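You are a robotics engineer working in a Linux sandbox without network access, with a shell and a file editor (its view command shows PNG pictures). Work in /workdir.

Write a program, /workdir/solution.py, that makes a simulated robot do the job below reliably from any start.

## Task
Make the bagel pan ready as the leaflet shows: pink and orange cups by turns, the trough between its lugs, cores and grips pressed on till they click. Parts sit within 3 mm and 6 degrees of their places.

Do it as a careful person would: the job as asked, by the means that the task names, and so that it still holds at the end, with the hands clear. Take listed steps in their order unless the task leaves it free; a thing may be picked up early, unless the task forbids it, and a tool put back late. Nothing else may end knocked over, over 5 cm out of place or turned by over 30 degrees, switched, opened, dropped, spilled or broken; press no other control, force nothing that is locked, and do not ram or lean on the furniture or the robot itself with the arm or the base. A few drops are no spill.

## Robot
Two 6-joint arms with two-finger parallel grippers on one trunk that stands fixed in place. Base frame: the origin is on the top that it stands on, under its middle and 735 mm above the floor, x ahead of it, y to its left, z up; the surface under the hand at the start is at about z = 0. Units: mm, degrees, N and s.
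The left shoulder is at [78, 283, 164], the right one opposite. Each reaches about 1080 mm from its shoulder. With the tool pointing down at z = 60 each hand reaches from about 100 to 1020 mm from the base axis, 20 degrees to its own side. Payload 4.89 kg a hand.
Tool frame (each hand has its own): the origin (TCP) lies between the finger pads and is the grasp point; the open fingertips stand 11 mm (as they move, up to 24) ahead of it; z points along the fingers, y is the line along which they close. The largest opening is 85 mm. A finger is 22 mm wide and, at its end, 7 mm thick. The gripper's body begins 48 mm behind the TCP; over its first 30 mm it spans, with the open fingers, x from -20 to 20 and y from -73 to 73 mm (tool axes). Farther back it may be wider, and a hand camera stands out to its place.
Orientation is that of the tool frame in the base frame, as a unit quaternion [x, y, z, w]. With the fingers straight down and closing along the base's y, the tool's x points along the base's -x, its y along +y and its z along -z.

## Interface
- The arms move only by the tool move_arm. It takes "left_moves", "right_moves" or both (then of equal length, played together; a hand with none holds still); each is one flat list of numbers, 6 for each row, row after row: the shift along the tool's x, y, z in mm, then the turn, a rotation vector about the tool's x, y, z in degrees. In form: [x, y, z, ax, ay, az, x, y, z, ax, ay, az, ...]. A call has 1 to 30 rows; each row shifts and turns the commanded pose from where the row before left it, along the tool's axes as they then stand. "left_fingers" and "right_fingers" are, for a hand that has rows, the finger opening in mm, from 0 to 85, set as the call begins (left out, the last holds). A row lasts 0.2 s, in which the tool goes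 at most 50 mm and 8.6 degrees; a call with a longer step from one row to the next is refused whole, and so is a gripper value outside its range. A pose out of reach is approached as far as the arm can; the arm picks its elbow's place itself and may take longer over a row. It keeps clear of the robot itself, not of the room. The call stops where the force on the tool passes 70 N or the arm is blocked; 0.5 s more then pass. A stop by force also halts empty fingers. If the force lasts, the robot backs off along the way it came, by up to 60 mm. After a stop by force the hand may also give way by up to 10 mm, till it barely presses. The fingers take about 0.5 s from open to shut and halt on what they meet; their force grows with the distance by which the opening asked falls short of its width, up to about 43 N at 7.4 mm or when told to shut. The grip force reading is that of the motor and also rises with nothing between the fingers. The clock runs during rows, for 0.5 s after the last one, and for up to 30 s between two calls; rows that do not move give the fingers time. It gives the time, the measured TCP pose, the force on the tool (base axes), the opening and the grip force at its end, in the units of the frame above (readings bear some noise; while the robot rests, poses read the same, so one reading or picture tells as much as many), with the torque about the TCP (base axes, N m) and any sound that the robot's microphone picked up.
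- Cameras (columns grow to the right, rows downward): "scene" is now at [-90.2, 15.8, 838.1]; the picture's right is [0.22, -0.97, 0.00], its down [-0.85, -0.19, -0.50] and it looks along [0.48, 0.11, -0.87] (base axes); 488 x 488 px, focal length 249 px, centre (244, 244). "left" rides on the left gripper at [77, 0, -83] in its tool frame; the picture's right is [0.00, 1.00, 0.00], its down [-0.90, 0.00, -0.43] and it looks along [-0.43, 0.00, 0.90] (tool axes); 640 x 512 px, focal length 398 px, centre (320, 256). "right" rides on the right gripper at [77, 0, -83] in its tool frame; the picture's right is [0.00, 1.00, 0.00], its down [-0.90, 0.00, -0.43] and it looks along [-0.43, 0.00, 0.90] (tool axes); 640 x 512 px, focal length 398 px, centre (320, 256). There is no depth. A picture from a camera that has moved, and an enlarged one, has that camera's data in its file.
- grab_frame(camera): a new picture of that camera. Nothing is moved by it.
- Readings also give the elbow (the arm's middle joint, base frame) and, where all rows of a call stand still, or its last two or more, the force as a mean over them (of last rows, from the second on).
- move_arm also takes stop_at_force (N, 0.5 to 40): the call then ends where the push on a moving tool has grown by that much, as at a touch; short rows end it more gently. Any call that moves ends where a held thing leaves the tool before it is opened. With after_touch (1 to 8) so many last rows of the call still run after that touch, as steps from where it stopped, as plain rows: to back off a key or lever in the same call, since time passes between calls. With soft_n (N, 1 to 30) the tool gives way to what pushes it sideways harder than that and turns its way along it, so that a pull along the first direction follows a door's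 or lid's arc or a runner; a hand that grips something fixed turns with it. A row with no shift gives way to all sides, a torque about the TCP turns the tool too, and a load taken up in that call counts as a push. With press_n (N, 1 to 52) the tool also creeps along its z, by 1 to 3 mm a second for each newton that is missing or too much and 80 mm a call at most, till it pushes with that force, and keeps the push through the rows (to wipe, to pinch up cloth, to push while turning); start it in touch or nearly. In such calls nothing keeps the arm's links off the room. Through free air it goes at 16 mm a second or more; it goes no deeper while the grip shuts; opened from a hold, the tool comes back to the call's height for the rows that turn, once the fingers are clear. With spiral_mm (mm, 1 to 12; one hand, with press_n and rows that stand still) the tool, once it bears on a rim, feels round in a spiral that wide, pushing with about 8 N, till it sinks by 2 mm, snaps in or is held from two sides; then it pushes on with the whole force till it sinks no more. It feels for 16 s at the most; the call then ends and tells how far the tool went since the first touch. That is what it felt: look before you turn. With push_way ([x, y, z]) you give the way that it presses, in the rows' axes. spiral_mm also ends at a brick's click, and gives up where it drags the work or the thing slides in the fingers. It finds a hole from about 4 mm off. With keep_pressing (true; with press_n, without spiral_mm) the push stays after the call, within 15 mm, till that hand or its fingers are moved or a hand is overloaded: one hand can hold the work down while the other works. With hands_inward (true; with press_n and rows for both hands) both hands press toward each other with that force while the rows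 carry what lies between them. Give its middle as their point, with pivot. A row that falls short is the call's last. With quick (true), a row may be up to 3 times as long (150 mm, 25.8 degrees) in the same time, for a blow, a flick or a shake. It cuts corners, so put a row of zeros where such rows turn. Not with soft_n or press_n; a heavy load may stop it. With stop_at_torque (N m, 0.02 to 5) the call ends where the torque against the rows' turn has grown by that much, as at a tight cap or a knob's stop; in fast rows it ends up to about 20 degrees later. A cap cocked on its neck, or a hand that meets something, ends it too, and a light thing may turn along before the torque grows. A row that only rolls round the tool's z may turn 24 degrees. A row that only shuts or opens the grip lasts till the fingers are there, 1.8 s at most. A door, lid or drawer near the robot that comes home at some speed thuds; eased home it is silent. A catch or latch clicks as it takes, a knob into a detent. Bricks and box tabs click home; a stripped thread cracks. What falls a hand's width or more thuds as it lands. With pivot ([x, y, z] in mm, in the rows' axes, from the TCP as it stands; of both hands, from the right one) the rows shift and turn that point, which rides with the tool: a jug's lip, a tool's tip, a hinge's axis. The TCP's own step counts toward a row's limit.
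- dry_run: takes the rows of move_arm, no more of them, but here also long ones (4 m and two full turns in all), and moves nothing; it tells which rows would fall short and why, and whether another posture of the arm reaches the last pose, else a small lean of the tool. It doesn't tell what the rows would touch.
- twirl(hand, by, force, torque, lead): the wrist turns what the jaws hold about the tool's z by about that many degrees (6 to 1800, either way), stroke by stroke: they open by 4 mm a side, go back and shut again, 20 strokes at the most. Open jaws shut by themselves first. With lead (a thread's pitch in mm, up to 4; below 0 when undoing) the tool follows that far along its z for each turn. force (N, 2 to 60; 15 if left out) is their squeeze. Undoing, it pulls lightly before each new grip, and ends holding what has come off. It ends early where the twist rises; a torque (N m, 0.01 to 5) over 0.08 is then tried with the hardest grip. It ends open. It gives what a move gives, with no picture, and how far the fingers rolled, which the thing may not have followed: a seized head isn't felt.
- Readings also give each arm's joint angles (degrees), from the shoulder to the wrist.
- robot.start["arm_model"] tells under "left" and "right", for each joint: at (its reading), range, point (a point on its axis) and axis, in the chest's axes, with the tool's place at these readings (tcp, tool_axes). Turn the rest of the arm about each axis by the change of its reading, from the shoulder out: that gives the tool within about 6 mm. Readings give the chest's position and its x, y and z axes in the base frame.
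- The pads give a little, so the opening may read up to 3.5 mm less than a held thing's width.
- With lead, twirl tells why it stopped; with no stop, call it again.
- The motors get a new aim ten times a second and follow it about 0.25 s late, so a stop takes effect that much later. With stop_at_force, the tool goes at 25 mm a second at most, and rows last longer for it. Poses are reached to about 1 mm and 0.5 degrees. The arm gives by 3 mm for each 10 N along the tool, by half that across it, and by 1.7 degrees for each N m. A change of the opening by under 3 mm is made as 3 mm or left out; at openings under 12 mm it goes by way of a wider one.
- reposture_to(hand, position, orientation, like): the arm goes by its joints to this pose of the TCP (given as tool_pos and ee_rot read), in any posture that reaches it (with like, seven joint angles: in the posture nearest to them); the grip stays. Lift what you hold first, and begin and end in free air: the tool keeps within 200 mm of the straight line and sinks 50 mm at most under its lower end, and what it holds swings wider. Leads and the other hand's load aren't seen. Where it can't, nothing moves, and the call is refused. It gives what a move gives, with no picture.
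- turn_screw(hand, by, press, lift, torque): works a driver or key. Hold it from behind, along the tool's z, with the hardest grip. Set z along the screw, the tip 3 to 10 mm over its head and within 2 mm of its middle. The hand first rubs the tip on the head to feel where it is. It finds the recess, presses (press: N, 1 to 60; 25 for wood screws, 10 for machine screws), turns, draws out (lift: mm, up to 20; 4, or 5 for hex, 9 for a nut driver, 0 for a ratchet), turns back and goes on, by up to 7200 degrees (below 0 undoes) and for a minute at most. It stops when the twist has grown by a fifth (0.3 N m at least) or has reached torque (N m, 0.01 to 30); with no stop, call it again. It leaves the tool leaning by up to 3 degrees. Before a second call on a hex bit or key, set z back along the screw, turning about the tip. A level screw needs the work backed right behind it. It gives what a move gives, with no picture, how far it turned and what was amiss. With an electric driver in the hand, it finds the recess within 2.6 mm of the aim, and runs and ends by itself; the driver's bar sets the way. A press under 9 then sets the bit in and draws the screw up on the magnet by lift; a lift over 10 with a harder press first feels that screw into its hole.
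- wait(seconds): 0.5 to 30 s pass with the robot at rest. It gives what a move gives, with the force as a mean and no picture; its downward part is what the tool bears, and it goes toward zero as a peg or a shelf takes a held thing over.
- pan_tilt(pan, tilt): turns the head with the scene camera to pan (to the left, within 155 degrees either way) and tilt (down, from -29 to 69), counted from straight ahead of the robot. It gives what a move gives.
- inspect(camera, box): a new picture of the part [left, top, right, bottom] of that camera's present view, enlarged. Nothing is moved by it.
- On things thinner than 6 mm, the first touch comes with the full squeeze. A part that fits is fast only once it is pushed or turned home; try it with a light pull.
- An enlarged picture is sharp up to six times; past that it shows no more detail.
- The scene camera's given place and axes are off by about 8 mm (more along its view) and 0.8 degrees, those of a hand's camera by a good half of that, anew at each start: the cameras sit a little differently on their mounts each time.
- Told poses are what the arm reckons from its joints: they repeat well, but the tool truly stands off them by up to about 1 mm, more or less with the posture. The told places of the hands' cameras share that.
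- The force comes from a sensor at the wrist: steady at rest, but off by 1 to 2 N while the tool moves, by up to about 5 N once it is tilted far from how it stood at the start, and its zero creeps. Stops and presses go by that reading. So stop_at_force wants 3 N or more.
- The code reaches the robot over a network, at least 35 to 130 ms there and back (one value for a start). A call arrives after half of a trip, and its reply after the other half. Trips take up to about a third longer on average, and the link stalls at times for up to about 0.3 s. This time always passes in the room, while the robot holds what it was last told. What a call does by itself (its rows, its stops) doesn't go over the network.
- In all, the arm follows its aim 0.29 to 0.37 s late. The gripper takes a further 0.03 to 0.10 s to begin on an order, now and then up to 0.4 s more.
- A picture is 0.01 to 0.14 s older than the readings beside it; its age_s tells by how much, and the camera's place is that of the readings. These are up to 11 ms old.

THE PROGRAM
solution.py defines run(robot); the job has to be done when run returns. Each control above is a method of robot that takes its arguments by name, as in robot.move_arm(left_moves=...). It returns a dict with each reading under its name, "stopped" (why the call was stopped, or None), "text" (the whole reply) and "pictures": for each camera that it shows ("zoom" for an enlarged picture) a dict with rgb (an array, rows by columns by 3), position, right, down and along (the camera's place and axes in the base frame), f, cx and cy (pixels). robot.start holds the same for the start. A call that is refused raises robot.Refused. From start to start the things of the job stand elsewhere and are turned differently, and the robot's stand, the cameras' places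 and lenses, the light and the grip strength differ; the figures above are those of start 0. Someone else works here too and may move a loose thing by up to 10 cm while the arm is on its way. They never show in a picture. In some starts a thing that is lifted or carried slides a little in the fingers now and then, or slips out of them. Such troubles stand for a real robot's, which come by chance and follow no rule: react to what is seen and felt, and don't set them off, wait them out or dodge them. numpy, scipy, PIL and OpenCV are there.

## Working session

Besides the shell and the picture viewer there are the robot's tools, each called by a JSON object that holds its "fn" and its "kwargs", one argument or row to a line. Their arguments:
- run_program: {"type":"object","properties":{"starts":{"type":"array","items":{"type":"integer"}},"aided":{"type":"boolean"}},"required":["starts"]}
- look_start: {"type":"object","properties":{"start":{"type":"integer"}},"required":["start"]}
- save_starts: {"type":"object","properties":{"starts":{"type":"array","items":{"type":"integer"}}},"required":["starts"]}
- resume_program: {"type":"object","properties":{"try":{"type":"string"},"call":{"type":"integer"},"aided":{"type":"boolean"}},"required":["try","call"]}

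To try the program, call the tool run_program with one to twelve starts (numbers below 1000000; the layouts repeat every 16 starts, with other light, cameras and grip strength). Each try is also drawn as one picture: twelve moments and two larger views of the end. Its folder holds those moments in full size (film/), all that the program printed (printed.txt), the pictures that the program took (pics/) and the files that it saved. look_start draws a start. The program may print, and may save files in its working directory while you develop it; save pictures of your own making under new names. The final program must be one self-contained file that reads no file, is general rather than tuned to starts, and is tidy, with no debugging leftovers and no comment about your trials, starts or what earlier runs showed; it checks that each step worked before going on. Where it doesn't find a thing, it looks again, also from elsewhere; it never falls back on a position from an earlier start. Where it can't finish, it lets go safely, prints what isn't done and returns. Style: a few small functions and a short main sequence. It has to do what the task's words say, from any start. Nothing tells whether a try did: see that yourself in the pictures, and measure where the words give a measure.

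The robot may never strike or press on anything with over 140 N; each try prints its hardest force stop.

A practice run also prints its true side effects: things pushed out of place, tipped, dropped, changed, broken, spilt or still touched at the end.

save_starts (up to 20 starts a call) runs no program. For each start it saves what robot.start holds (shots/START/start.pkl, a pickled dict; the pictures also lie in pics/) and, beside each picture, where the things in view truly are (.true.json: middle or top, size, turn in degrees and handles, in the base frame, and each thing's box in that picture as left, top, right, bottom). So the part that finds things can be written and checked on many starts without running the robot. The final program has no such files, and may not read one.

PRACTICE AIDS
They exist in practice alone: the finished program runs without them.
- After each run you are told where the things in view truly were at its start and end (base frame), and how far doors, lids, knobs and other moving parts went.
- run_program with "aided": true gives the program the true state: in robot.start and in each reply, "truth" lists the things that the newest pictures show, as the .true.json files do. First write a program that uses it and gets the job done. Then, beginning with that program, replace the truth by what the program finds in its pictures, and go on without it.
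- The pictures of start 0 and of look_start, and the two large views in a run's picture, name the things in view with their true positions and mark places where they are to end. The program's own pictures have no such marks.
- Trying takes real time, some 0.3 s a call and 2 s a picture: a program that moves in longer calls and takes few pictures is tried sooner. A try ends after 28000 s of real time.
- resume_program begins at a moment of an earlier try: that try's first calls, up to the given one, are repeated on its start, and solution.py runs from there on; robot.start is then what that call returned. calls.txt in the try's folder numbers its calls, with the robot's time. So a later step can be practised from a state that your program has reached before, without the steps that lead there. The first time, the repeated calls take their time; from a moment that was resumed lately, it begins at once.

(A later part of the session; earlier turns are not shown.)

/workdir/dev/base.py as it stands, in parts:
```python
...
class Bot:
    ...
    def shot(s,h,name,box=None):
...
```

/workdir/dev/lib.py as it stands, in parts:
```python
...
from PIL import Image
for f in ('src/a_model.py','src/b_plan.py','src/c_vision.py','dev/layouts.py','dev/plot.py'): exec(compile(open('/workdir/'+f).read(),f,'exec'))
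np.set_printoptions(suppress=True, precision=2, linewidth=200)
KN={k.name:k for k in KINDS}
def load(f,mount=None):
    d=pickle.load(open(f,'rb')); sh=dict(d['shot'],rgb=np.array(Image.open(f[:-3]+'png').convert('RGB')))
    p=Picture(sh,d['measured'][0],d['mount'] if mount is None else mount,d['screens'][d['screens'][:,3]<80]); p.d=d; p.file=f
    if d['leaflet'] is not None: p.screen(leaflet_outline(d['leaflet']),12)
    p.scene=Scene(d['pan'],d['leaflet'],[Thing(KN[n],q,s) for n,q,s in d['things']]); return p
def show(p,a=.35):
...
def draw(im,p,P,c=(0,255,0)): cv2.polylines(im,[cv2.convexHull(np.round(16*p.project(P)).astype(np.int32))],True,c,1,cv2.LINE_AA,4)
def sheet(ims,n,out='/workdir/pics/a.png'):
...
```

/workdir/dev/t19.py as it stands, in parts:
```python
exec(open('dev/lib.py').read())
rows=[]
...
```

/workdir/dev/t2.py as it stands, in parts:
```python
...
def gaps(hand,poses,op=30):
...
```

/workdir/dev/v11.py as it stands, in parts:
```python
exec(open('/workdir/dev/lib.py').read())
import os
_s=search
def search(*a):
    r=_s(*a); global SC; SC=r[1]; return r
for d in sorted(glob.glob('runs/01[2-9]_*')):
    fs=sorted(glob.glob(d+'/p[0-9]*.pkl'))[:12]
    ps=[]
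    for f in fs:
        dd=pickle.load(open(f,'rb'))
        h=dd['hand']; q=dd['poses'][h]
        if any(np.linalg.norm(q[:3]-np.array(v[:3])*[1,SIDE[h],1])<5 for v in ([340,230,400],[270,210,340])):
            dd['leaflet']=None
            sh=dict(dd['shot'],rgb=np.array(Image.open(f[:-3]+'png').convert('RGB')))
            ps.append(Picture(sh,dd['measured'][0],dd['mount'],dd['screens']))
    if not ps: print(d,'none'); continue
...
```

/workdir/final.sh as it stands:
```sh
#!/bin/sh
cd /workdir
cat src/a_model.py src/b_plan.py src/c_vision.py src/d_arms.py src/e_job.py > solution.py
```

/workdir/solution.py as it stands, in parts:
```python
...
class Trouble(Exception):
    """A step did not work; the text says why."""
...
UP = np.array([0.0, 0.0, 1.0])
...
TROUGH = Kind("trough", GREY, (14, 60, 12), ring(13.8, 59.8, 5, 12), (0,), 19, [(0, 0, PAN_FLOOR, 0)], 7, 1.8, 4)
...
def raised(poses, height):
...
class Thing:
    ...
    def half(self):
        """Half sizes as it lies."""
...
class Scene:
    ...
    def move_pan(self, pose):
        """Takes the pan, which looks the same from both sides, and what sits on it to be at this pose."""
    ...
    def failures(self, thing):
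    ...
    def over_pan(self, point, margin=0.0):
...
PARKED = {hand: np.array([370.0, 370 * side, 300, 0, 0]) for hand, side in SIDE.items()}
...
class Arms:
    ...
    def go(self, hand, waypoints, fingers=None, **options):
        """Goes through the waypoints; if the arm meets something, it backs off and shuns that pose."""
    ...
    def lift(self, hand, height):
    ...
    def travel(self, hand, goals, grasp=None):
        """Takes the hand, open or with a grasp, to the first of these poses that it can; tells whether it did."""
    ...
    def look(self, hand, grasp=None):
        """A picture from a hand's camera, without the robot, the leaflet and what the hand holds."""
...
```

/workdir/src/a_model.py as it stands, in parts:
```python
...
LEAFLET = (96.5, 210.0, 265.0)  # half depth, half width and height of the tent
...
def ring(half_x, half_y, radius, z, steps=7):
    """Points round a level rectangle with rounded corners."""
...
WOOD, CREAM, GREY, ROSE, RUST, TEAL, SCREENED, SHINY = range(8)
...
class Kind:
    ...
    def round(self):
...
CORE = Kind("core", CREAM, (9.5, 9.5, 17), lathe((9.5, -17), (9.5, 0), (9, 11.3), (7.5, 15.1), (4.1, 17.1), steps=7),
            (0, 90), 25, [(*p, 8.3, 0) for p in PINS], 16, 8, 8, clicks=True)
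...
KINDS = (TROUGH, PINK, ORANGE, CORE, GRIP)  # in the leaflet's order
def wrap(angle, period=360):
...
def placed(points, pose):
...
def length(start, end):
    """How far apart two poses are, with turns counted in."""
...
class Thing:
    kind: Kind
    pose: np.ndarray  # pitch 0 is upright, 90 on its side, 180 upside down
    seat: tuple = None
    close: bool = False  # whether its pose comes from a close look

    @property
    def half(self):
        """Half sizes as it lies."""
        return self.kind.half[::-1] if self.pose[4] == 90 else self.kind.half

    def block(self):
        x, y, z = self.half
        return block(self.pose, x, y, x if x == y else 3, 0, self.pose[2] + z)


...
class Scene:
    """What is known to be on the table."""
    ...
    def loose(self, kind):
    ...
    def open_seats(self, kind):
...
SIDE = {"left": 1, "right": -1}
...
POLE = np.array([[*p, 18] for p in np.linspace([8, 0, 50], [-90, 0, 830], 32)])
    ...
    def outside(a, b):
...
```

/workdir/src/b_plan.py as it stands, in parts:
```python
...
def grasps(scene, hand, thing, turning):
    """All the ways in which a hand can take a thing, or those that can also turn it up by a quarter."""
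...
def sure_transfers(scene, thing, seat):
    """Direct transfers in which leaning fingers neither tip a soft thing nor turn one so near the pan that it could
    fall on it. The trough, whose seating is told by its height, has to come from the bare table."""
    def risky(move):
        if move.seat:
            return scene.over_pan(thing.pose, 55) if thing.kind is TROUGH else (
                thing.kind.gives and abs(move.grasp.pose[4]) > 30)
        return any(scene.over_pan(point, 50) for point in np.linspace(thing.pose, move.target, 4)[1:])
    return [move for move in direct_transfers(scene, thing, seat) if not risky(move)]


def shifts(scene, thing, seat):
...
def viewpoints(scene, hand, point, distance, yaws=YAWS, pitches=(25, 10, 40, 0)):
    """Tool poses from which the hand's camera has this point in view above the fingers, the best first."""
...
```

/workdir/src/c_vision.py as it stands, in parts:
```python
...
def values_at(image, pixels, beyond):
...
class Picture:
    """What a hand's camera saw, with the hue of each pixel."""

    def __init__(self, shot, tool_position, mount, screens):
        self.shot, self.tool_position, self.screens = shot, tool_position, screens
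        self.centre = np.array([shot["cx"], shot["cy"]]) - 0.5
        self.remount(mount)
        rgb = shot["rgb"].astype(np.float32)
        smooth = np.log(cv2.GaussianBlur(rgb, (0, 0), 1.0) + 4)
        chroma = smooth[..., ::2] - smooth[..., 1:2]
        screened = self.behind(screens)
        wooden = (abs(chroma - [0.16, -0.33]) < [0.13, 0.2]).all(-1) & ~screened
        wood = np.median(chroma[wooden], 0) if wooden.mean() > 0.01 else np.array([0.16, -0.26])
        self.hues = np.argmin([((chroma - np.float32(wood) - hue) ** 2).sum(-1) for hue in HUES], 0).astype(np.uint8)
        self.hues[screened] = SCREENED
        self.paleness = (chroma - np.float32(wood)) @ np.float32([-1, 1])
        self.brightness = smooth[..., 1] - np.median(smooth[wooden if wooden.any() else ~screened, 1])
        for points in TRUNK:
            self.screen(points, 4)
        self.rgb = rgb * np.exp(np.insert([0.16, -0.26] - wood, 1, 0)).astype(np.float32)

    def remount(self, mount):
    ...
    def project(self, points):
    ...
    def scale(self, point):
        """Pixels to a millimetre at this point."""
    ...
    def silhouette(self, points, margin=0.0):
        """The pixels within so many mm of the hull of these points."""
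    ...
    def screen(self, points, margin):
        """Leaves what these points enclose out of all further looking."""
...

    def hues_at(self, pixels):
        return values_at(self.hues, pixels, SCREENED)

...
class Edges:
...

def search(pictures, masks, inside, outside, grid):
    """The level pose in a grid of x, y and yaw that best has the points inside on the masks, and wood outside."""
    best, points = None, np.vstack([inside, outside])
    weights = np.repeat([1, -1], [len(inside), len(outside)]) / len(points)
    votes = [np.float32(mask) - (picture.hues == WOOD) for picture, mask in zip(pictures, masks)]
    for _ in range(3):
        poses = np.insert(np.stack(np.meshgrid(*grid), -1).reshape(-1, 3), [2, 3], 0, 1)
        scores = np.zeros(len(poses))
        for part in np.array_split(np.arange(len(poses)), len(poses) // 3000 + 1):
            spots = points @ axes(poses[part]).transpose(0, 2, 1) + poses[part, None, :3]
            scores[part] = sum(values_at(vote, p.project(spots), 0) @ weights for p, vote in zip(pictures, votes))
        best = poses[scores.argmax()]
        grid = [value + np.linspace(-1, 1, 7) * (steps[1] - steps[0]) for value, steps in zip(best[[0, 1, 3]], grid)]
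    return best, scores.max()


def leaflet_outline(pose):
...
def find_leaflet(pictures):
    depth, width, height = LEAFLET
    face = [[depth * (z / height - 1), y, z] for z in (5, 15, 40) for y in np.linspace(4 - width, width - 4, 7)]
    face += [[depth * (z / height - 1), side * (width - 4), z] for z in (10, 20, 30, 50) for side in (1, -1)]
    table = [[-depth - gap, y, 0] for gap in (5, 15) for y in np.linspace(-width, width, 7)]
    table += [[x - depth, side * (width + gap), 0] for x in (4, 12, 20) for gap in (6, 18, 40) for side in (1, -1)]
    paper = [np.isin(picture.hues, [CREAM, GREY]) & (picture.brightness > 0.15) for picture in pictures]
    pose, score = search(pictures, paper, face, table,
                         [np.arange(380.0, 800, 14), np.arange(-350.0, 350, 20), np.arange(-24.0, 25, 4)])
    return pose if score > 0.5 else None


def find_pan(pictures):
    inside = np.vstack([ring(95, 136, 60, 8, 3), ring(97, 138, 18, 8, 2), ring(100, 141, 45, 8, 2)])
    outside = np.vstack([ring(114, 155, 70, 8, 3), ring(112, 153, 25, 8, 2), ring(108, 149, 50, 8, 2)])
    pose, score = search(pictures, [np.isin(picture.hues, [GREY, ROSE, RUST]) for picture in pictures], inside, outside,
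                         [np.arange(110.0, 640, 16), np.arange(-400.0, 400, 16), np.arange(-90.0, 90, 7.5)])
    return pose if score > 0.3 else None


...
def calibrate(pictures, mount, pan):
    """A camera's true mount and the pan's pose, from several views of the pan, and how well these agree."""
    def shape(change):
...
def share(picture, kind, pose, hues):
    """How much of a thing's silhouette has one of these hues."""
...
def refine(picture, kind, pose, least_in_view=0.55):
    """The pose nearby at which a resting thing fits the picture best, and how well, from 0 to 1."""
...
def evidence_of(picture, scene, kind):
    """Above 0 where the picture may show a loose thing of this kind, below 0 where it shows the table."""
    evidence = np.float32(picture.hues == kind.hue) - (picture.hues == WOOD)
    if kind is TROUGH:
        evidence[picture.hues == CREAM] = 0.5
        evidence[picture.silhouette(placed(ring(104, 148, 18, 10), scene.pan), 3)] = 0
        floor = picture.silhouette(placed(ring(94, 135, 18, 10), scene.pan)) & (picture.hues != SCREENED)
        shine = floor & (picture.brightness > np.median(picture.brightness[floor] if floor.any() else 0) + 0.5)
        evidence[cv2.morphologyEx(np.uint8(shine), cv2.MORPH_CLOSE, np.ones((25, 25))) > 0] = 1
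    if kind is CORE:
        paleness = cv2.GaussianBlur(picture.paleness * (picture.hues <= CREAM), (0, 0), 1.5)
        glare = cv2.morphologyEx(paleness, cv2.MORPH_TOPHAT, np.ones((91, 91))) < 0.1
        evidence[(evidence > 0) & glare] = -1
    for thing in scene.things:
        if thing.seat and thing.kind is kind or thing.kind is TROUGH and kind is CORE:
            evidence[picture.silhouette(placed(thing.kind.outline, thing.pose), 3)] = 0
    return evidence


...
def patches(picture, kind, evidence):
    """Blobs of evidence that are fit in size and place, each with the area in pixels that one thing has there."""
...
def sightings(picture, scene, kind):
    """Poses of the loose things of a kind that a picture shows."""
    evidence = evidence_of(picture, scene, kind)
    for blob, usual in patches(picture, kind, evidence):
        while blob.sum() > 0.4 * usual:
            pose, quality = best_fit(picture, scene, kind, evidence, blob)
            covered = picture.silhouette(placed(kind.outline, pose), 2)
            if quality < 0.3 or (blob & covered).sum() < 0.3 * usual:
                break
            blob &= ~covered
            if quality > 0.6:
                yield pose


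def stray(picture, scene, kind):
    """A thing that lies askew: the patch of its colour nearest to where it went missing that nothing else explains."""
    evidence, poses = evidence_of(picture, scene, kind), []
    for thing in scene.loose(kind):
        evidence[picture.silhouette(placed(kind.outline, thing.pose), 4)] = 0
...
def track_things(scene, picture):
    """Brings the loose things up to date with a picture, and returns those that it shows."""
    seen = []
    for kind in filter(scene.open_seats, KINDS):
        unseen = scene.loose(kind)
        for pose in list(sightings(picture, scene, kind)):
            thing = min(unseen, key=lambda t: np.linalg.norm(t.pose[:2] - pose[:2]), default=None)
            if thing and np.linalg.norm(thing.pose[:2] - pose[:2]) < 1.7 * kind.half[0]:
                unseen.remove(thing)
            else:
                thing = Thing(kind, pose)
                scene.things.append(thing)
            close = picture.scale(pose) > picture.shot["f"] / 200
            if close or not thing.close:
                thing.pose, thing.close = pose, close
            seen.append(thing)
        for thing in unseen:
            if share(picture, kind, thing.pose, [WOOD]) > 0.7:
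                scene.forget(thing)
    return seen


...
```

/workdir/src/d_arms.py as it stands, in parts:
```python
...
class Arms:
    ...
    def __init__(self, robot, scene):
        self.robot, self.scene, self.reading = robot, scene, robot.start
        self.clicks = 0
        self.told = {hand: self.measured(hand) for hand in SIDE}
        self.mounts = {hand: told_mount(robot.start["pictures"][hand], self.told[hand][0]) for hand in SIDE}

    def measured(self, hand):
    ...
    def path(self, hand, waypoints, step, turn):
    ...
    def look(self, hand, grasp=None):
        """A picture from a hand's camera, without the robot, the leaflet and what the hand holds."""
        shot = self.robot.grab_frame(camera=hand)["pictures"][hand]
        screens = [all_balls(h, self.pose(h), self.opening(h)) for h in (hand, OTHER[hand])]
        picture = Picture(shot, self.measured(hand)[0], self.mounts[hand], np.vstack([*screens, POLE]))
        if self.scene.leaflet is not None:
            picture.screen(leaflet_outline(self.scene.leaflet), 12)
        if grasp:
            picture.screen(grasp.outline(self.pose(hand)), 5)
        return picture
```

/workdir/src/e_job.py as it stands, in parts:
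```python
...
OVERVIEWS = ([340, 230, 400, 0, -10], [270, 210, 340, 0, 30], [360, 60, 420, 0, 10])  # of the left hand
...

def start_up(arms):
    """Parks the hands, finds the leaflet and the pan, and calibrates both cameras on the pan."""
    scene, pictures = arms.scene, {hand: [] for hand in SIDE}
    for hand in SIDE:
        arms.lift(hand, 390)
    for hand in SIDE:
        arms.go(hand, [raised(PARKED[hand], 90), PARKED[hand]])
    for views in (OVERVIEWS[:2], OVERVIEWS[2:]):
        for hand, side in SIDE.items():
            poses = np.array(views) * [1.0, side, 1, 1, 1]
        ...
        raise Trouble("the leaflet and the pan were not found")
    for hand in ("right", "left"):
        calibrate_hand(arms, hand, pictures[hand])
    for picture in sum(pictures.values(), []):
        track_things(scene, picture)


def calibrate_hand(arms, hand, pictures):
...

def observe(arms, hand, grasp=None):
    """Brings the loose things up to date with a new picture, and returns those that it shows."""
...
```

```bash
cd /workdir && python3 - <<'EOF'
def sub(f,a,b):
    s=open(f).read(); assert s.count(a)==1,(f,a,s.count(a)); open(f,'w').write(s.replace(a,b))
sub('src/c_vision.py','''    """What a hand's camera saw, with the hue of each pixel."""

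    def __init__(self, shot, tool_position, mount, screens):
''','''    """What a hand's camera saw, with the hue of each pixel. The colour that the wood has for this camera is either
    given roughly or taken from the table just before the robot."""

    def __init__(self, shot, tool_position, mount, screens, wood=None):
''')
sub('src/c_vision.py','''        wooden = (abs(chroma - [0.16, -0.33]) < [0.13, 0.2]).all(-1) & ~screened
        wood = np.median(chroma[wooden], 0) if wooden.mean() > 0.01 else np.array([0.16, -0.26])
''','''        if wood is None:
            strip = self.silhouette(ring(125, 550, 5, 0) * [1, 1, 0] + [245, 0, 0])
            wood = np.percentile(chroma[strip & ~screened], [60, 40], 0).diagonal()
        wooden = (abs(chroma - wood - [0.01, -0.08]) < [0.13, 0.2]).all(-1) & ~screened
        self.wood = wood = np.median(chroma[wooden], 0) if wooden.mean() > 0.01 else wood
''')
sub('src/d_arms.py','''        picture = Picture(shot, self.measured(hand)[0], self.mounts[hand], np.vstack([*screens, POLE]))
''','''        picture = Picture(shot, self.measured(hand)[0], self.mounts[hand], np.vstack([*screens, POLE]),
                          self.woods.get(hand))
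        self.woods.setdefault(hand, picture.wood)
''')
sub('src/d_arms.py','''        self.clicks = 0
''','''        self.clicks, self.woods = 0, {}
''')
sub('src/c_vision.py',"ring(125, 550, 5, 0) * [1, 1, 0] + [245, 0, 0]","ring(125, 550, 5, 0) + [245, 0, 0]")
sub('src/e_job.py','for hand in ("right", "left"):','for hand in SIDE:')
sub('dev/lib.py',"""def load(f,mount=None):
    d=pickle.load(open(f,'rb')); sh=dict(d['shot'],rgb=np.array(Image.open(f[:-3]+'png').convert('RGB')))
    p=Picture(sh,d['measured'][0],d['mount'] if mount is None else mount,d['screens'][d['screens'][:,3]<80]); p.d=d; p.file=f
""","""import os
_W={}
def pics_of(run): return sorted(glob.glob(run+'/p[0-9]*.pkl'),key=lambda f:int(f.split('/p')[-1][:-4]))
def wood_of(f,hand,cast):
    key=(os.path.dirname(f),hand,cast)
    if key not in _W:
        first=next(g for g in pics_of(key[0]) if pickle.load(open(g,'rb'))['hand']==hand); _W[key]=None; _W[key]=load(first,cast=cast).wood
    return _W[key]
def load(f,mount=None,cast=(0,0)):
    d=pickle.load(open(f,'rb')); rgb=np.array(Image.open(f[:-3]+'png').convert('RGB'))
    if cast!=(0,0): rgb=np.uint8(np.clip(rgb*np.exp([cast[0],0,cast[1]])+.5,0,255))
    sh=dict(d['shot'],rgb=rgb)
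    p=Picture(sh,d['measured'][0],d['mount'] if mount is None else mount,d['screens'][d['screens'][:,3]<80],wood_of(f,d['hand'],cast)); p.d=d; p.file=f
""")
EOF
cat > dev/t20.py <<'EOF'
exec(open('dev/lib.py').read())
runs=sorted(sum([glob.glob(f'runs/{r}_start*') for r in sys.argv[2:]],[])); cast=eval(sys.argv[1])
T={}
for d in glob.glob('runs/0[23]*_start*'):
    s=int(d.split('start')[1])%16
    if s in T: continue
    for f in pics_of(d)[:12]:
        t=[t for t in (pickle.load(open(f,'rb'))['truth'] or []) if t['name']=='leaflet']
        if t: T[s]=t[0]; break
out=[]
for d in runs:
    s=int(d.split('start')[1]); ps=[load(f,cast=cast) for f in pics_of(d)[:4]]
    e=find_leaflet(ps); tr=T.get(s%16)
    out.append(f"{s}:"+('None' if e is None else f"({e[0]-tr['centre'][0]:.0f},{e[1]-tr['centre'][1]:.0f},{wrap(e[3]-tr['yaw']-90,180):.0f})" if tr else f'[{e[0]:.0f},{e[1]:.0f},{e[3]:.0f}]'))
print(cast,' '.join(out))
EOF
(python3 dev/t20.py "(0,0)" 026 028 031 033 & python3 dev/t20.py "(0.12,-0.15)" 031 033; wait)
```

```text
Traceback (most recent call last):
  File "/workdir/dev/t20.py", line 12, in <module>
    s=int(d.split('start')[1]); ps=[load(f,cast=cast) for f in pics_of(d)[:4]]
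                                    ~~~~^^^^^^^^^^^^^
  File "<string>", line 18, in load
  File "<string>", line 12, in wood_of
  File "<string>", line 18, in load
  File "src/c_vision.py", line 36, in __init__
    strip = self.silhouette(ring(125, 550, 5, 0) + [245, 0, 0])
  File "src/c_vision.py", line 81, in silhouette
    mask, ahead = np.zeros(self.hues.shape, np.uint8), points[(points - self.eye) @ self.turn[:, 2] > 15]
                           ^^^^^^^^^
AttributeError: 'Picture' object has no attribute 'hues'
Traceback (most recent call last):
  File "/workdir/dev/t20.py", line 12, in <module>
    s=int(d.split('start')[1]); ps=[load(f,cast=cast) for f in pics_of(d)[:4]]
                                    ~~~~^^^^^^^^^^^^^
  File "<string>", line 18, in load
  File "<string>", line 12, in wood_of
  File "<string>", line 18, in load
  File "src/c_vision.py", line 36, in __init__
    strip = self.silhouette(ring(125, 550, 5, 0) + [245, 0, 0])
  File "src/c_vision.py", line 81, in silhouette
    mask, ahead = np.zeros(self.hues.shape, np.uint8), points[(points - self.eye) @ self.turn[:, 2] > 15]
                           ^^^^^^^^^
AttributeError: 'Picture' object has no attribute 'hues'
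```

```bash
cd /workdir && python3 - <<'EOF'
def sub(f,a,b):
    s=open(f).read(); assert s.count(a)==1,(f,a,s.count(a)); open(f,'w').write(s.replace(a,b))
sub('src/c_vision.py','''        mask, ahead = np.zeros(self.hues.shape, np.uint8), points[(points - self.eye) @ self.turn[:, 2] > 15]
''','''        mask = np.zeros(self.shot["rgb"].shape[:2], np.uint8)
        ahead = points[(points - self.eye) @ self.turn[:, 2] > 15]
''')
EOF
(python3 dev/t20.py "(0,0)" 026 028 031 033 & python3 dev/t20.py "(0.12,-0.15)" 031 033; wait)
```

```text
(0.12, -0.15) 80:(1,0,1) 81:(-3,-2,-1) 82:(7,-1,-0) 83:(1,1,-0) 84:(5,-2,-1) 86:(2,-7,-0) 87:(1,0,0) 88:(10,4,-1) 89:(3,-0,-1) 91:(3,11,2) 92:(4,3,-0) 95:(6,1,0) 100:(5,4,-2) 101:(-0,1,1) 102:(0,6,0) 103:(5,2,0) 104:(-3,4,-1) 105:(1,-0,-0) 107:(1,-3,-1) 108:(-5,5,0) 111:(2,-8,-0) 96:(-1,-2,0) 98:(0,-3,0) 99:(-0,1,-1)
(0, 0) 32:(-1,9,1) 33:(-6,-4,0) 34:(4,-8,-1) 35:(-7,1,0) 38:(6,-1,0) 39:(-4,5,0) 41:(1,-3,-1) 47:(3,-3,-0) 53:(-2,-3,-1) 59:(6,-3,-1) 66:(-3,-30,0) 67:(6,4,-2) 68:(-1,-2,-1) 69:(1,-1,-1) 72:(-3,-0,-1) 74:(0,1,-1) 75:(-0,-1,-1) 76:(1,5,1) 77:(-0,-7,-0) 78:(-3,7,1) 80:(1,0,1) 81:(-3,0,-0) 82:(7,-1,-0) 83:(1,1,-0) 84:(5,-2,-0) 86:(2,-7,-0) 87:(1,0,-0) 88:(10,4,-1) 89:(3,-3,-1) 91:(3,11,2) 92:(4,3,-0) 95:(6,1,0) 100:(5,4,-2) 101:(-0,1,1) 102:(0,6,0) 103:(4,2,0) 104:(-3,4,-1) 105:(1,-0,-0) 107:(1,-3,-1) 108:(-5,5,0) 111:(2,-8,-0) 96:(-1,-2,0) 98:(0,-3,0) 99:(1,1,-1)
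```

```bash
cd /workdir && cat > dev/t21.py <<'EOF'
exec(open('dev/lib.py').read())
ims=[]
for d in sys.argv[1:]:
    ps=[load(f) for f in pics_of(d)[:4]]; e=find_leaflet(ps)
    for p in ps[::2]:
        im=p.shot['rgb'].copy(); draw(im,p,leaflet_outline(e)[:165]); paper=np.isin(p.hues,[CREAM,GREY])&(p.brightness>0.15)
        v=show(p,.6); v[paper]=255; ims+=[im,v]
sheet([cv2.resize(i,None,fx=.75,fy=.75,interpolation=cv2.INTER_AREA) for i in ims],4)
p=load('runs/033_start99/p392.pkl')
for t in p.scene.loose(CORE): print(refine(p,CORE,t.pose))
EOF
python3 dev/t21.py runs/028_start66 runs/031_start91
```

```text
(array([ -3.47, -80.34,   9.5 ,  78.48,  90.  ]), np.float64(0.0))
(array([ 320.11, -274.9 ,    9.5 ,  -45.09,   90.  ]), np.float64(0.8828443629503836))
```

View /workdir/pics/a.png

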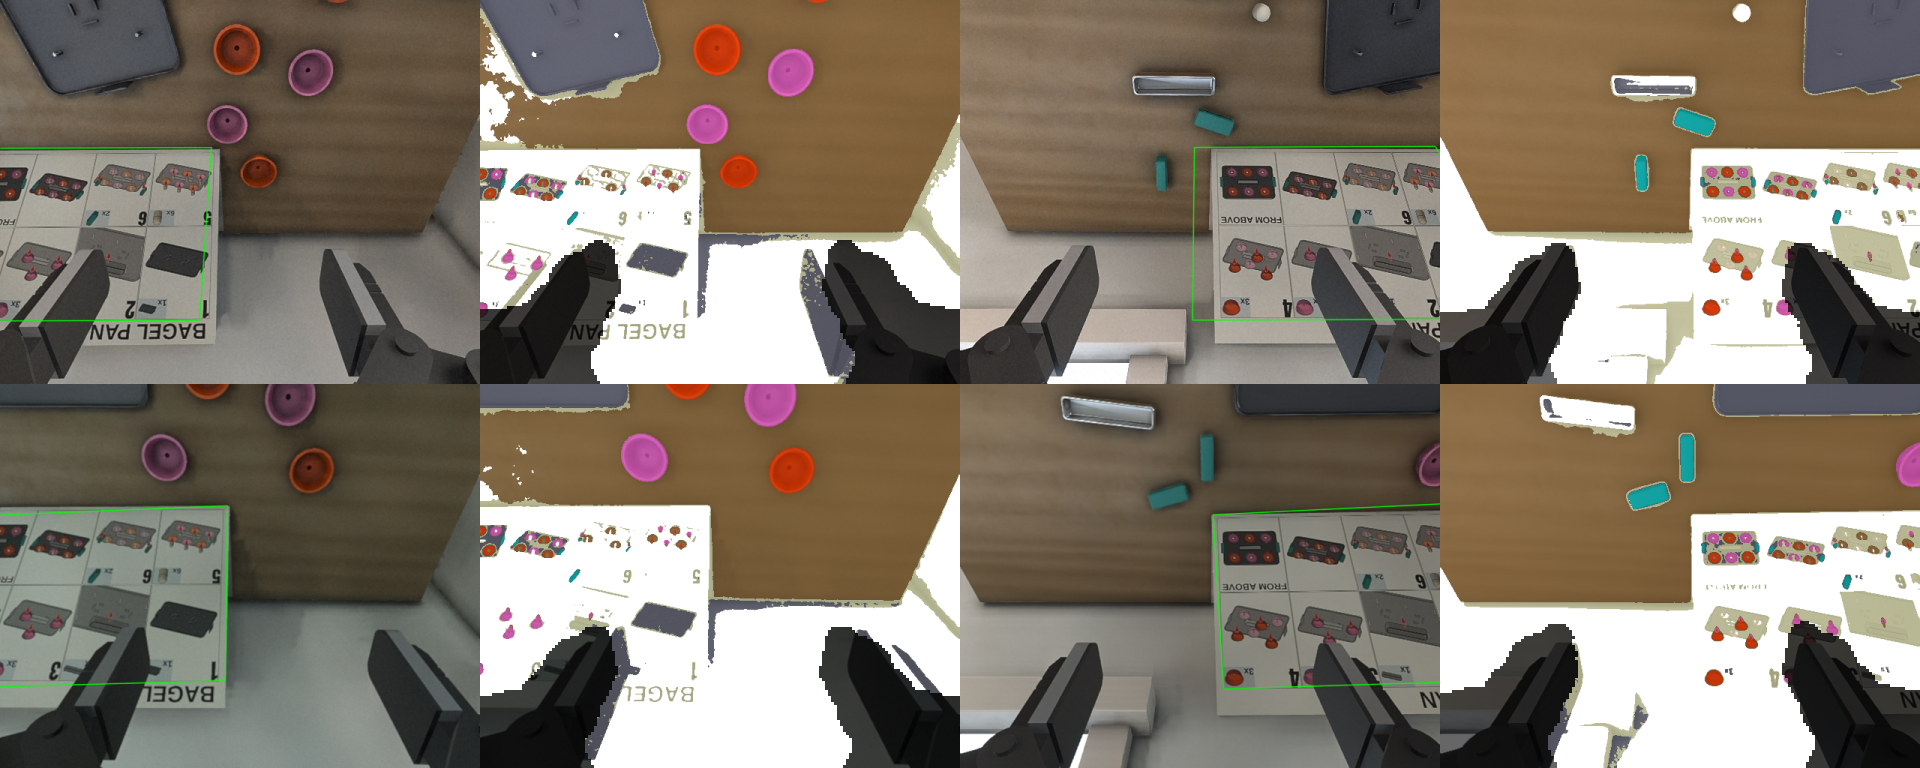

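```bash
cd /workdir && python3 - <<'EOF'
def sub(f,a,b):
    s=open(f).read(); assert s.count(a)==1,(f,a,s.count(a)); open(f,'w').write(s.replace(a,b))
sub('src/c_vision.py','''    for _ in range(3):
        poses = np.insert''','''    for _ in range(5):
        poses = np.insert''')
sub('src/c_vision.py',"np.linspace(-1, 1, 7) * (steps[1] - steps[0])","np.linspace(-2, 2, 9) * (steps[1] - steps[0])")
EOF
(python3 dev/t20.py "(0,0)" 026 028 & python3 dev/t20.py "(0,0)" 031 033; wait)
```

```text
(0, 0) 32:(0,8,0) 33:(-5,-6,-1) 34:(4,-9,-0) 35:(-7,0,0) 38:(5,-3,1) 39:(-4,4,-0) 41:(1,-2,-0) 47:(3,-5,-0) 53:(-3,-6,-1) 59:(6,-2,-0) 66:(-2,-30,0) 67:(6,2,-2) 68:(-2,-4,-0) 69:(2,-2,-0) 72:(-2,0,-1) 74:(0,1,-1) 75:(1,0,0) 76:(1,5,1) 77:(1,-7,-1) 78:(-2,7,1)
(0, 0) 80:(-0,0,1) 81:(-2,0,-0) 82:(6,-2,-1) 83:(0,2,0) 84:(4,-3,-0) 86:(1,-8,-0) 87:(-0,0,-0) 88:(9,4,-1) 89:(4,-2,-1) 91:(2,10,2) 92:(4,0,-1) 95:(8,-2,1) 100:(4,4,-1) 101:(-0,-0,-1) 102:(0,6,0) 103:(3,2,0) 104:(-3,4,-0) 105:(1,-1,-0) 107:(2,-2,-1) 108:(-4,5,0) 111:(2,-12,0) 96:(-1,-2,0) 98:(0,-4,0) 99:(-1,2,-1)
```

```bash
cd /workdir && cat > dev/t22.py <<'EOF'
exec(open('dev/lib.py').read())
ps=[load(f) for f in pics_of(sys.argv[1])[:4]]; e=find_leaflet(ps); print(e)
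depth, width, height = LEAFLET
face = [[depth * (z / height - 1), y, z] for z in (5, 15, 40) for y in np.linspace(4 - width, width - 4, 7)]
ends = [[depth * (z / height - 1), side * (width - 4), z] for z in (10, 20, 30, 50) for side in (1, -1)]
table = [[-depth - gap, y, 0] for gap in (5, 15) for y in np.linspace(-width, width, 7)]
tends = [[x - depth, side * (width + gap), 0] for x in (4, 12, 20) for gap in (6, 18, 40) for side in (1, -1)]
for dy in range(-10,50,5):
    q=e+[0,dy,0,0,0]; row=[]
    for p in ps:
        v=np.float32(np.isin(p.hues,[CREAM,GREY])&(p.brightness>0.15))-(p.hues==WOOD)
        row.append([int(s*values_at(v,p.project(placed(P,q)),0).sum()) for P,s in ((face,1),(ends,1),(table,-1),(tends,-1))])
    print(dy,row,np.sum(row))
EOF
python3 dev/t22.py runs/028_start66
```

```text
[585.62 -30.     0.     0.25   0.  ]
-10 [[16, 3, 9, -2], [0, 0, 6, 0], [9, -1, 14, 6], [0, 0, 8, 0]] 68
-5 [[17, 3, 9, -2], [0, 0, 6, 0], [8, -1, 14, 6], [0, 0, 8, 0]] 68
0 [[17, 4, 9, 3], [0, 0, 6, 0], [8, -2, 14, 8], [0, 0, 8, 0]] 75
5 [[17, 4, 8, 3], [0, 0, 6, 0], [8, -3, 13, 7], [0, 0, 7, 0]] 70
10 [[18, 4, 7, 9], [0, 0, 5, 0], [8, -4, 12, 8], [0, 0, 6, 0]] 73
15 [[17, 4, 7, 9], [0, 0, 5, 0], [7, -4, 12, 9], [0, 0, 6, 0]] 72
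20 [[15, 1, 7, 9], [0, 0, 5, 0], [8, -4, 12, 9], [0, 0, 6, 0]] 68
25 [[12, -4, 10, 9], [0, 0, 5, 0], [12, 1, 12, 9], [0, 0, 6, 0]] 72
30 [[12, -4, 7, 8], [0, 0, 5, 0], [13, 4, 12, 9], [0, 0, 6, 0]] 72
35 [[12, -4, 8, 8], [0, 0, 5, 0], [13, 4, 12, 7], [0, 0, 6, 0]] 71
40 [[11, -4, 7, 8], [0, 0, 5, 0], [14, 4, 12, 3], [0, 0, 6, 0]] 66
45 [[12, -4, 8, 8], [0, 0, 5, 0], [13, 3, 12, 3], [0, 0, 6, 0]] 66
```

```bash
cd /workdir && python3 - <<'EOF'
def sub(f,a,b):
    s=open(f).read(); assert s.count(a)==1,(f,a,s.count(a)); open(f,'w').write(s.replace(a,b))
sub('src/c_vision.py','''    face = [[depth * (z / height - 1), y, z] for z in (5, 15, 40) for y in np.linspace(4 - width, width - 4, 7)]
    face += [[depth * (z / height - 1), side * (width - 4), z] for z in (10, 20, 30, 50) for side in (1, -1)]
    table = [[-depth - gap, y, 0] for gap in (5, 15) for y in np.linspace(-width, width, 7)]
    table += [[x - depth, side * (width + gap), 0] for x in (4, 12, 20) for gap in (6, 18, 40) for side in (1, -1)]
''','''    gaps = np.array([3, 9, 18, 35])
    across = np.concatenate([gaps - width, np.linspace(-140, 140, 5), width - gaps])
    face = [[depth * (z / height - 1), y, z] for z in (4, 10, 18, 35) for y in across]
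    table = [[-depth - gap, y, 0] for gap in gaps[:3] for y in across[2:-2]]
    table += [[x - depth, side * (width + gap), 0] for x in (4, 10, 18) for gap in gaps for side in (1, -1)]
''')
EOF
sed -i 's/^print(cast/print(cast,np.round(min(S),2)/; s/^out=\[\]/out=[]; S=[]; _s=search\ndef search(*a):\n    r=_s(*a); S.append(r[1]); return r/' dev/t20.py
(python3 dev/t20.py "(0,0)" 026 028 & python3 dev/t20.py "(0,0)" 031 033; wait)
```

```text
(0, 0) 1.1 32:(-2,8,0) 33:(-5,-2,0) 34:(3,-10,-2) 35:(-6,4,0) 38:(3,-0,0) 39:(-7,8,0) 41:(1,-2,-0) 47:(5,-2,0) 53:(-3,-3,-0) 59:(6,0,-0) 66:(0,-18,-0) 67:(4,2,-2) 68:(-1,-6,-0) 69:(2,1,-0) 72:(-2,-2,-1) 74:(-1,1,0) 75:(1,1,-0) 76:(2,8,2) 77:(1,-8,0) 78:(-2,2,0)
(0, 0) 1.07 80:(-3,0,-0) 81:(-3,2,-0) 82:(6,-5,-0) 83:(2,4,0) 84:(4,-0,-1) 86:(0,-8,0) 87:(1,-2,-0) 88:(8,5,-1) 89:(4,-2,-0) 91:(2,8,1) 92:(2,2,-1) 95:(7,-0,0) 100:(5,1,-1) 101:(8,4,0) 102:(-2,7,0) 103:(2,-1,0) 104:(-2,3,-1) 105:(0,0,0) 107:(1,-2,-2) 108:(-4,4,1) 111:(5,2,0) 96:(-1,-4,0) 98:(2,-1,0) 99:(0,4,-0)
```

```bash
cd /workdir && python3 - <<'EOF'
def sub(f,a,b):
    s=open(f).read(); assert s.count(a)==1,(f,a,s.count(a)); open(f,'w').write(s.replace(a,b))
sub('src/c_vision.py','''def search(pictures, masks, inside, outside, grid):
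    """The level pose in a grid of x, y and yaw that best has the points inside on the masks, and wood outside."""
''','''def search(pictures, votes, inside, outside, grid):
    """The level pose in a grid of x, y and yaw that best has the points inside on votes of 1, and those outside on
    votes of -1."""
''')
sub('src/c_vision.py','''    votes = [np.float32(mask) - (picture.hues == WOOD) for picture, mask in zip(pictures, masks)]
''','')
sub('src/c_vision.py','''    paper = [np.isin(picture.hues, [CREAM, GREY]) & (picture.brightness > 0.15) for picture in pictures]
    pose, score = search(pictures, paper, face, table,
''','''    pose, score = search(pictures, [picture.paper for picture in pictures], face, table,
''')
sub('src/c_vision.py','''    pose, score = search(pictures, [np.isin(picture.hues, [GREY, ROSE, RUST]) for picture in pictures], inside, outside,
''','''    pose, score = search(pictures, [p.votes(np.isin(p.hues, [GREY, ROSE, RUST])) for p in pictures], inside, outside,
''')
sub('src/c_vision.py','''            self.screen(points, 4)
        self.rgb''','''            self.screen(points, 4)
        self.paper = self.votes(np.isin(self.hues, [CREAM, GREY]) & (self.brightness > 0.15))
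        self.rgb''')
sub('src/c_vision.py','''    def hues_at(self, pixels):
''','''    def votes(self, mask):
        """1 on this mask, -1 on the bare table and 0 elsewhere."""
        return np.float32(mask) - (self.hues == WOOD)

    def hues_at(self, pixels):
''')
sub('src/c_vision.py','''    evidence = np.float32(picture.hues == kind.hue) - (picture.hues == WOOD)
''','''    evidence = picture.votes(picture.hues == kind.hue)
''')
sub('src/e_job.py','''        calibrate_hand(arms, hand, pictures[hand])
    for picture''','''        calibrate_hand(arms, hand, pictures[hand])
    leaflet = find_leaflet(sum(pictures.values(), []))
    if leaflet is not None and length(leaflet, scene.leaflet) < 40:
        scene.leaflet = leaflet
    for picture''')
EOF
cat > dev/t23.py <<'EOF'
exec(open('dev/lib.py').read())
import re
runs=sorted(sum([glob.glob(f'runs/{r}_start*') for r in sys.argv[1:]],[]))
T={}
for d in glob.glob('runs/0[23]*_start*'):
    s=int(d.split('start')[1])%16
    if s in T: continue
    for f in pics_of(d)[:12]:
        t=[t for t in (pickle.load(open(f,'rb'))['truth'] or []) if t['name']=='leaflet']
        if t: T[s]=t[0]; break
out=[]
for d in runs:
    s=int(d.split('start')[1]); fs=pics_of(d); ks=[pickle.load(open(f,'rb')) for f in fs]; m={k['hand']:k['mount'] for k in ks}
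    first=[(f,k) for f,k in zip(fs,ks) if not k['things']][:14]
    ps=[load(f) for f,k in first]
    for p in ps: p.remount(m[p.d['hand']])
    t0=time.time(); e=find_leaflet(ps); tr=T.get(s%16)
    out.append(f"{s}:"+('None' if e is None else f"({e[0]-tr['centre'][0]:.0f},{e[1]-tr['centre'][1]:.0f},{wrap(e[3]-tr['yaw']-90,180):.0f})"))
print(len(ps),round(time.time()-t0,1),' '.join(out))
EOF
(python3 dev/t23.py 026 028 & python3 dev/t23.py 031 033; wait)
```

```text
12 1.0 32:(-3,-90,2) 33:(-10,-110,0) 34:(0,0,0) 35:(-2,3,0) 38:(2,2,0) 39:(1,-3,0) 41:(1,2,-0) 47:(-0,-0,0) 53:(-0,-2,-1) 59:(1,1,0) 66:(-2,-2,0) 67:(1,2,-1) 68:(6,-90,1) 69:(1,48,-1) 72:(1,106,-1) 74:(2,1,-0) 75:(2,1,0) 76:(1,3,-0) 77:(2,-0,-0) 78:(2,1,0)
12 1.0 80:(-7,-91,0) 81:(8,68,-0) 82:(2,1,-0) 83:(2,0,-0) 84:(4,-89,0) 86:(0,2,0) 87:(1,-1,-0) 88:(3,104,-1) 89:(-1,0,-0) 91:(1,0,-0) 92:(1,3,0) 95:(-0,1,0) 100:(0,70,0) 101:(2,54,-1) 102:(1,2,0) 103:(2,0,0) 104:(1,98,-0) 105:(1,2,-0) 107:(2,0,-0) 108:(0,3,0) 111:(1,-0,-0) 96:(-5,-94,0) 98:(1,-2,-0) 99:(1,2,-1)
```

```bash
cd /workdir && sed -i 's/\[:14\]$/[:4]/' dev/t23.py && (python3 dev/t23.py 026 028 & python3 dev/t23.py 031 033; wait)
```

```text
4 0.3 32:(1,2,0) 33:(1,0,0) 34:(0,0,-0) 35:(-2,3,0) 38:(2,-2,0) 39:(-0,0,0) 41:(0,3,-0) 47:(1,-0,-0) 53:(-0,-2,-1) 59:(1,0,0) 66:(-1,1,0) 67:(1,0,-1) 68:(2,-0,0) 69:(1,1,-1) 72:(1,0,-1) 74:(1,-1,-0) 75:(2,-1,0) 76:(0,0,0) 77:(1,-2,-0) 78:(2,2,0)
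4 0.4 80:(1,0,0) 81:(2,0,0) 82:(2,0,-0) 83:(2,2,-0) 84:(2,2,1) 86:(0,4,0) 87:(-0,2,-0) 88:(2,-2,-0) 89:(1,2,-0) 91:(1,0,-0) 92:(1,0,-0) 95:(1,2,0) 100:(0,1,0) 101:(2,-2,-1) 102:(2,2,0) 103:(-0,0,0) 104:(1,0,-0) 105:(0,0,-0) 107:(-0,-1,0) 108:(0,0,0) 111:(3,-2,0) 96:(2,-2,0) 98:(0,-1,0) 99:(1,2,-0)
```

```bash
cd /workdir && python3 - <<'EOF'
def sub(f,a,b):
    s=open(f).read(); assert s.count(a)==1,(f,a,s.count(a)); open(f,'w').write(s.replace(a,b))
s=open('src/e_job.py').read()
a=s.index('def start_up'); b=s.index('def observe')
s=s[:a]+'''def survey(arms):
    """Finds the leaflet and the pan roughly, from high above; returns each hand's pictures."""
    scene, overviews = arms.scene, {hand: [] for hand in SIDE}
    for views in (OVERVIEWS[:2], OVERVIEWS[2:]):
        for hand, side in SIDE.items():
            poses = np.array(views) * [1.0, side, 1, 1, 1]
            overviews[hand] += [arms.look(hand) for pose in poses if arms.travel(hand, [pose])]
        pictures = sum(overviews.values(), [])
        scene.leaflet = find_leaflet(pictures)
        if scene.leaflet is not None:
            for picture in pictures:
                picture.screen(leaflet_outline(scene.leaflet), 15)
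            scene.pan = find_pan(pictures)
            if scene.pan is not None:
                return overviews
    raise Trouble("the leaflet and the pan were not found")


def calibrate_hand(arms, hand, overviews):
    """Measures the true mount of a hand's camera on the pan; returns the pictures that it takes for this."""
    scene = arms.scene
    for distance, earlier in ((270, overviews), (330, []), (300, [])):
        pictures = []
        for yaw, pitches in ((0, (25, 10, 0)), (-80, (10, 0, 25)), (80, (10, 0, 25)), (0, (-10, 0))):
            yaws = yaw + np.array([0, 15, -15, 30, -30])
            if arms.travel(hand, viewpoints(scene, hand, scene.pan[:3] + 24 * UP, distance, yaws, pitches)):
                pictures.append(arms.look(hand))
        pan = find_pan(earlier + pictures) if len(earlier + pictures) > 3 else None
        if pan is not None:
            mount, pan, agreement = calibrate(earlier + pictures, arms.mounts[hand], pan)
            scene.move_pan(pan)
            if agreement > 0.65:
                arms.mounts[hand] = mount
                for picture in overviews:
                    picture.remount(mount)
                return pictures
    raise Trouble(f"the {hand} camera could not be calibrated on the pan")


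def start_up(arms):
    """Parks the hands, calibrates their cameras and notes where things are."""
    scene = arms.scene
    for hand in SIDE:
        arms.lift(hand, 390)
    for hand in SIDE:
        arms.go(hand, [raised(PARKED[hand], 90), PARKED[hand]])
    overviews = survey(arms)
    close_ups = [picture for hand in SIDE for picture in calibrate_hand(arms, hand, overviews[hand])]
    pictures = sum(overviews.values(), [])
    leaflet = find_leaflet(pictures)
    scene.leaflet = scene.leaflet if leaflet is None else leaflet
    for picture in pictures + close_ups:
        track_things(scene, picture)


'''+s[b:]
open('src/e_job.py','w').write(s)
sub('src/c_vision.py','''    evidence = evidence_of(picture, scene, kind)
    for blob, usual in patches(picture, kind, evidence):
        while''','''    evidence, found = evidence_of(picture, scene, kind), []
    for blob, usual in patches(picture, kind, evidence):
        while''')
sub('src/c_vision.py','''            if quality > 0.6:
                yield pose
''','''            if quality > 0.6:
                found.append(pose)
    for thing in scene.loose(kind):  # glare may swallow a thing's patch and still leave its edges
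        if share(picture, kind, thing.pose, [kind.hue]) > 0.6 and nearest(found, thing.pose, 2 * kind.half[0]) is None:
            pose, quality = refine(picture, kind, thing.pose)
            found += [pose] if quality > 0.7 else []
    return found
''')
sub('src/c_vision.py',"for pose in list(sightings(picture, scene, kind)):","for pose in sightings(picture, scene, kind):")
sub('src/c_vision.py',"        if share(picture, kind, thing.pose, [kind.hue]) > 0.6 and nearest(found, thing.pose, 2 * kind.half[0]) is None:\n",
"""        explained = any(np.linalg.norm(pose[:2] - thing.pose[:2]) < 2 * kind.half[0] for pose in found)
        if not explained and share(picture, kind, thing.pose, [kind.hue]) > 0.6:
""")
sub('src/b_plan.py','''    """Direct transfers in which leaning fingers neither tip a soft thing nor turn one so near the pan that it could
    fall on it. The trough, whose seating is told by its height, has to come from the bare table."""
    def risky(move):
        if move.seat:
            return scene.over_pan(thing.pose, 55) if thing.kind is TROUGH else (
                thing.kind.gives and abs(move.grasp.pose[4]) > 30)
        return any(scene.over_pan(point, 50) for point in np.linspace(thing.pose, move.target, 4)[1:])
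''','''    """Direct transfers in which leaning fingers neither tip a soft thing nor turn one so near the pan that it could
    fall on it. None start where picks keep failing, and the trough, whose seating is told by the height of the
    hand, has to come from the bare table."""
    def risky(move):
        if move.seat:
            return thing.kind.gives and abs(move.grasp.pose[4]) > 30
        return any(scene.over_pan(point, 50) for point in np.linspace(thing.pose, move.target, 4)[1:])
    if scene.failures(thing) > 1 or thing.kind is TROUGH and scene.over_pan(thing.pose, 55):
        return []
''')
EOF
./final.sh; python3 dev/lint.py solution.py; python3 dev/t12.py runs/033_start99/p392.pkl | cut -c1-250; cat dev/t12.py
```

```text
undefined set()
unused {'_', '__init__', 'run'}
long []
runs/033_start99/p392.pkl  thing [ -3.47 -80.34   9.5   78.48  90.  ] False
    left 0 []
    right 0 []
   direct 0 shift False
runs/033_start99/p392.pkl  thing [ 320.11 -274.9     9.5   -45.09   90.  ] True
    left 4 [([316.0, -271.0, 29.0, -45.0, -20.0], 19.0, 72), ([316.0, -271.0, 29.0, -45.0, -20.0], 19.0, 78), ([315.0, -270.0, 29.0, -45.0, -30.0], 19.0, 82)]
    right 18 [([320.0, -275.0, 27.0, -45.0, 0.0], 19.0, 6), ([320.0, -275.0, 27.0, 135.0, 0.0], 19.0, 10), ([322.0, -277.0, 29.0, -45.0, 10.0], 19.0, 12)]
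   direct 18 shift True
exec(open('/workdir/dev/lib.py').read())
ims=[]
for f in sys.argv[1:]:
    p=load(f); sc=p.scene; kind=next(filter(sc.open_seats,KINDS)); seen=track_things(sc,p); im=p.shot['rgb'].copy()
    seat=max(sc.open_seats(kind), key=lambda s: sc.seat_pose(kind, s)[0])
    for th in sc.loose(kind):
        print(f,' thing',th.pose,th in seen); draw(im,p,placed(kind.outline,th.pose))
        for h in SIDE:
            gs=grasps(sc,h,th,False); print('   ',h,len(gs),[(g.pose.round().tolist(),g.width,round(g.cost)) for g in gs[:3]])
        print('   direct',len(direct_transfers(sc,th,seat)),'shift',next(shifts(sc,th,seat),None) is not None)
    ims.append(im)
sheet(ims,2)
```

```bash
cd /workdir && grep -hE "^MOVE core (right|left) \[ *-[0-9]\." runs/0{26,28,31}_start{35,67,83}/log.txt 2>/dev/null | sed -E "s/ +/ /g" | cut -c1-200; cat > dev/t24.py <<'EOF'
exec(open('dev/lib.py').read())
p=load('runs/033_start99/p392.pkl'); sc=p.scene; seat=sc.open_seats(CORE)[0]
t=[t for t in sc.loose(CORE) if t.pose[0]<50][0]
for y in (-80,-82,-84,-86):
  for yaw in (74,80,86):
    t.pose=np.array([-4,y,9.5,yaw,90.])
    print(y,yaw,[[(round(g.pose[3]),int(g.pose[4]),round(g.cost)) for g in grasps(sc,h,t,tu)][:4] for h in SIDE for tu in (True,False)])
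for f in pics_of('runs/033_start99')[:30]:
    p=load(f)
    for q in sightings(p,Scene(p.scene.pan if p.scene.pan is not None else sc.pan,sc.leaflet),CORE):
        if q[0]<20: print(f,q,p.d['hand'],p.d['poses'][p.d['hand']])
EOF
python3 dev/t24.py
```

```text
MOVE core right [ -4.75 -83.57 9.5 79.49 90. ] [ -5.23 -86.16 28.68 79.49 -10. ] -> [ 320. -275. 9.5 -45. 90. ] [ 318.14 -273.14 28.68 -45. -10. ] None 90
MOVE core right [ -0.46 -317.5 9.5 215.98 90. ] [ -6.8 -308.76 26.28 125.98 50. ] -> [ 170. -225. 9.5 90. 90. ] [ 180.8 -225. 26.28 0. 50. ] None 95
MOVE core right [ -4.39 -84.11 9.5 79.53 90. ] [ -4.87 -86.7 28.68 79.53 -10. ] -> [ 320. -275. 9.5 -45. 90. ] [ 318.14 -273.14 28.68 -45. -10. ] None 87
MOVE core right [ -3.6 -84.8 9.5 79.43 90. ] [ -4.09 -87.38 28.68 79.43 -10. ] -> [ 320. -275. 9.5 -45. 90. ] [ 318.14 -273.14 28.68 -45. -10. ] None 84
-80 74 [[], [], [], []]
-80 80 [[], [], [], []]
-80 86 [[], [], [], []]
-82 74 [[], [], [], [(74, -10, 68), (74, -10, 74)]]
-82 80 [[], [], [], [(80, -10, 71), (80, -10, 77)]]
-82 86 [[], [], [], []]
-84 74 [[], [], [], [(74, -10, 58)]]
-84 80 [[], [], [], [(80, -10, 61), (80, -10, 67)]]
-84 86 [[], [], [], [(86, -10, 63), (86, -10, 69)]]
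-86 74 [[], [], [], [(74, -10, 48)]]
-86 80 [[], [], [], [(80, -10, 51)]]
-86 86 [[], [], [], [(86, -10, 53)]]
runs/033_start99/p018.pkl [ -5.03 -86.54   9.5   79.54  90.  ] right [ 269.88 -209.91  340.27    0.08   29.97]
runs/033_start99/p052.pkl [  -0.53 -317.59    9.5   215.53   90.  ] right [  59.83 -157.04  229.45   75.04   24.98]
runs/033_start99/p052.pkl [ -4.05 -84.66   9.5   79.73  90.  ] right [  59.83 -157.04  229.45   75.04   24.98]
```

```bash
cd /workdir && python3 - <<'EOF'
def sub(f,a,b):
    s=open(f).read(); assert s.count(a)==1,(f,a,s.count(a)); open(f,'w').write(s.replace(a,b))
sub('src/a_model.py',"    close: bool = False  # whether its pose comes from a close look\n","    detail: float = 0.0  # pixels to a millimetre, up to 2, in the picture that its pose comes from\n")
sub('src/c_vision.py','''            close = picture.scale(pose) > picture.shot["f"] / 200
            if close or not thing.close:
                thing.pose, thing.close = pose, close
''','''            detail = min(picture.scale(pose), 2)
            if detail > 0.85 * thing.detail:
                thing.pose, thing.detail = pose, detail
''')
EOF
grep -n "\.close" src/*.py dev/*.py | head; cat > dev/t25.py <<'EOF'
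exec(open('dev/lib.py').read())
import re
# replays all pictures: compares sightings with the truth
runs=sorted(sum([glob.glob(f'runs/{r}') for r in sys.argv[1:]],[]))
NAME={'trough':'steam trough','pink cup':'pink ring cup','orange cup':'orange ring cup','core':'centre core','grip':'handle grip'}
for d in runs:
    n=bad=0; t0=time.time(); msg=[]
    for f in pics_of(d)[12:]:
        p=load(f)
        if p.scene.pan is None: continue
        if p.d['opening']<70 and p.d['poses'][p.d['hand']][2]>150: continue
        for kind in filter(p.scene.open_seats,KINDS):
            for q in sightings(p,p.scene,kind):
                n+=1; tr=[t for t in p.d['truth'] if t['name']==NAME[kind.name]]
                e=min([np.linalg.norm(q[:3]-t['centre']) for t in tr] or [999])
                if 5<e<40: bad+=1; msg.append(f'{f[-8:-4]} {kind.name} {e:.0f}')
    print(d[5:],n,bad,msg[:8],round(time.time()-t0),flush=True)
EOF
(python3 dev/t25.py 033_start98 033_start100 033_start104 & python3 dev/t25.py 033_start99 033_start107 033_start108 031_start89 031_start80; wait)
```

```text
031_start80 51 5 ['p234 core 6', 'p253 core 5', 'p272 core 5', 'p344 core 6', 'p385 grip 24'] 8
033_start100 58 3 ['p244 core 5', 'p282 core 5', 'p374 core 5'] 9
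031_start89 61 3 ['p265 core 6', 'p303 core 5', 'p378 core 5'] 10
033_start104 144 5 ['p391 core 5', 'p410 core 5', 'p429 core 5', 'p448 core 5', 'p501 core 6'] 16
033_start107 97 5 ['p214 core 5', 'p233 core 5', 'p252 core 5', 'p309 core 6', 'p428 core 5'] 12
033_start108 170 3 ['p367 core 5', 'p405 core 5', 'p511 core 7'] 17
033_start99 130 4 ['p244 core 5', 'p263 core 5', 'p275 core 6', 'p339 core 5'] 16
033_start98 127 3 ['p275 core 6', 'p294 core 5', 'p537 core 6'] 42
```

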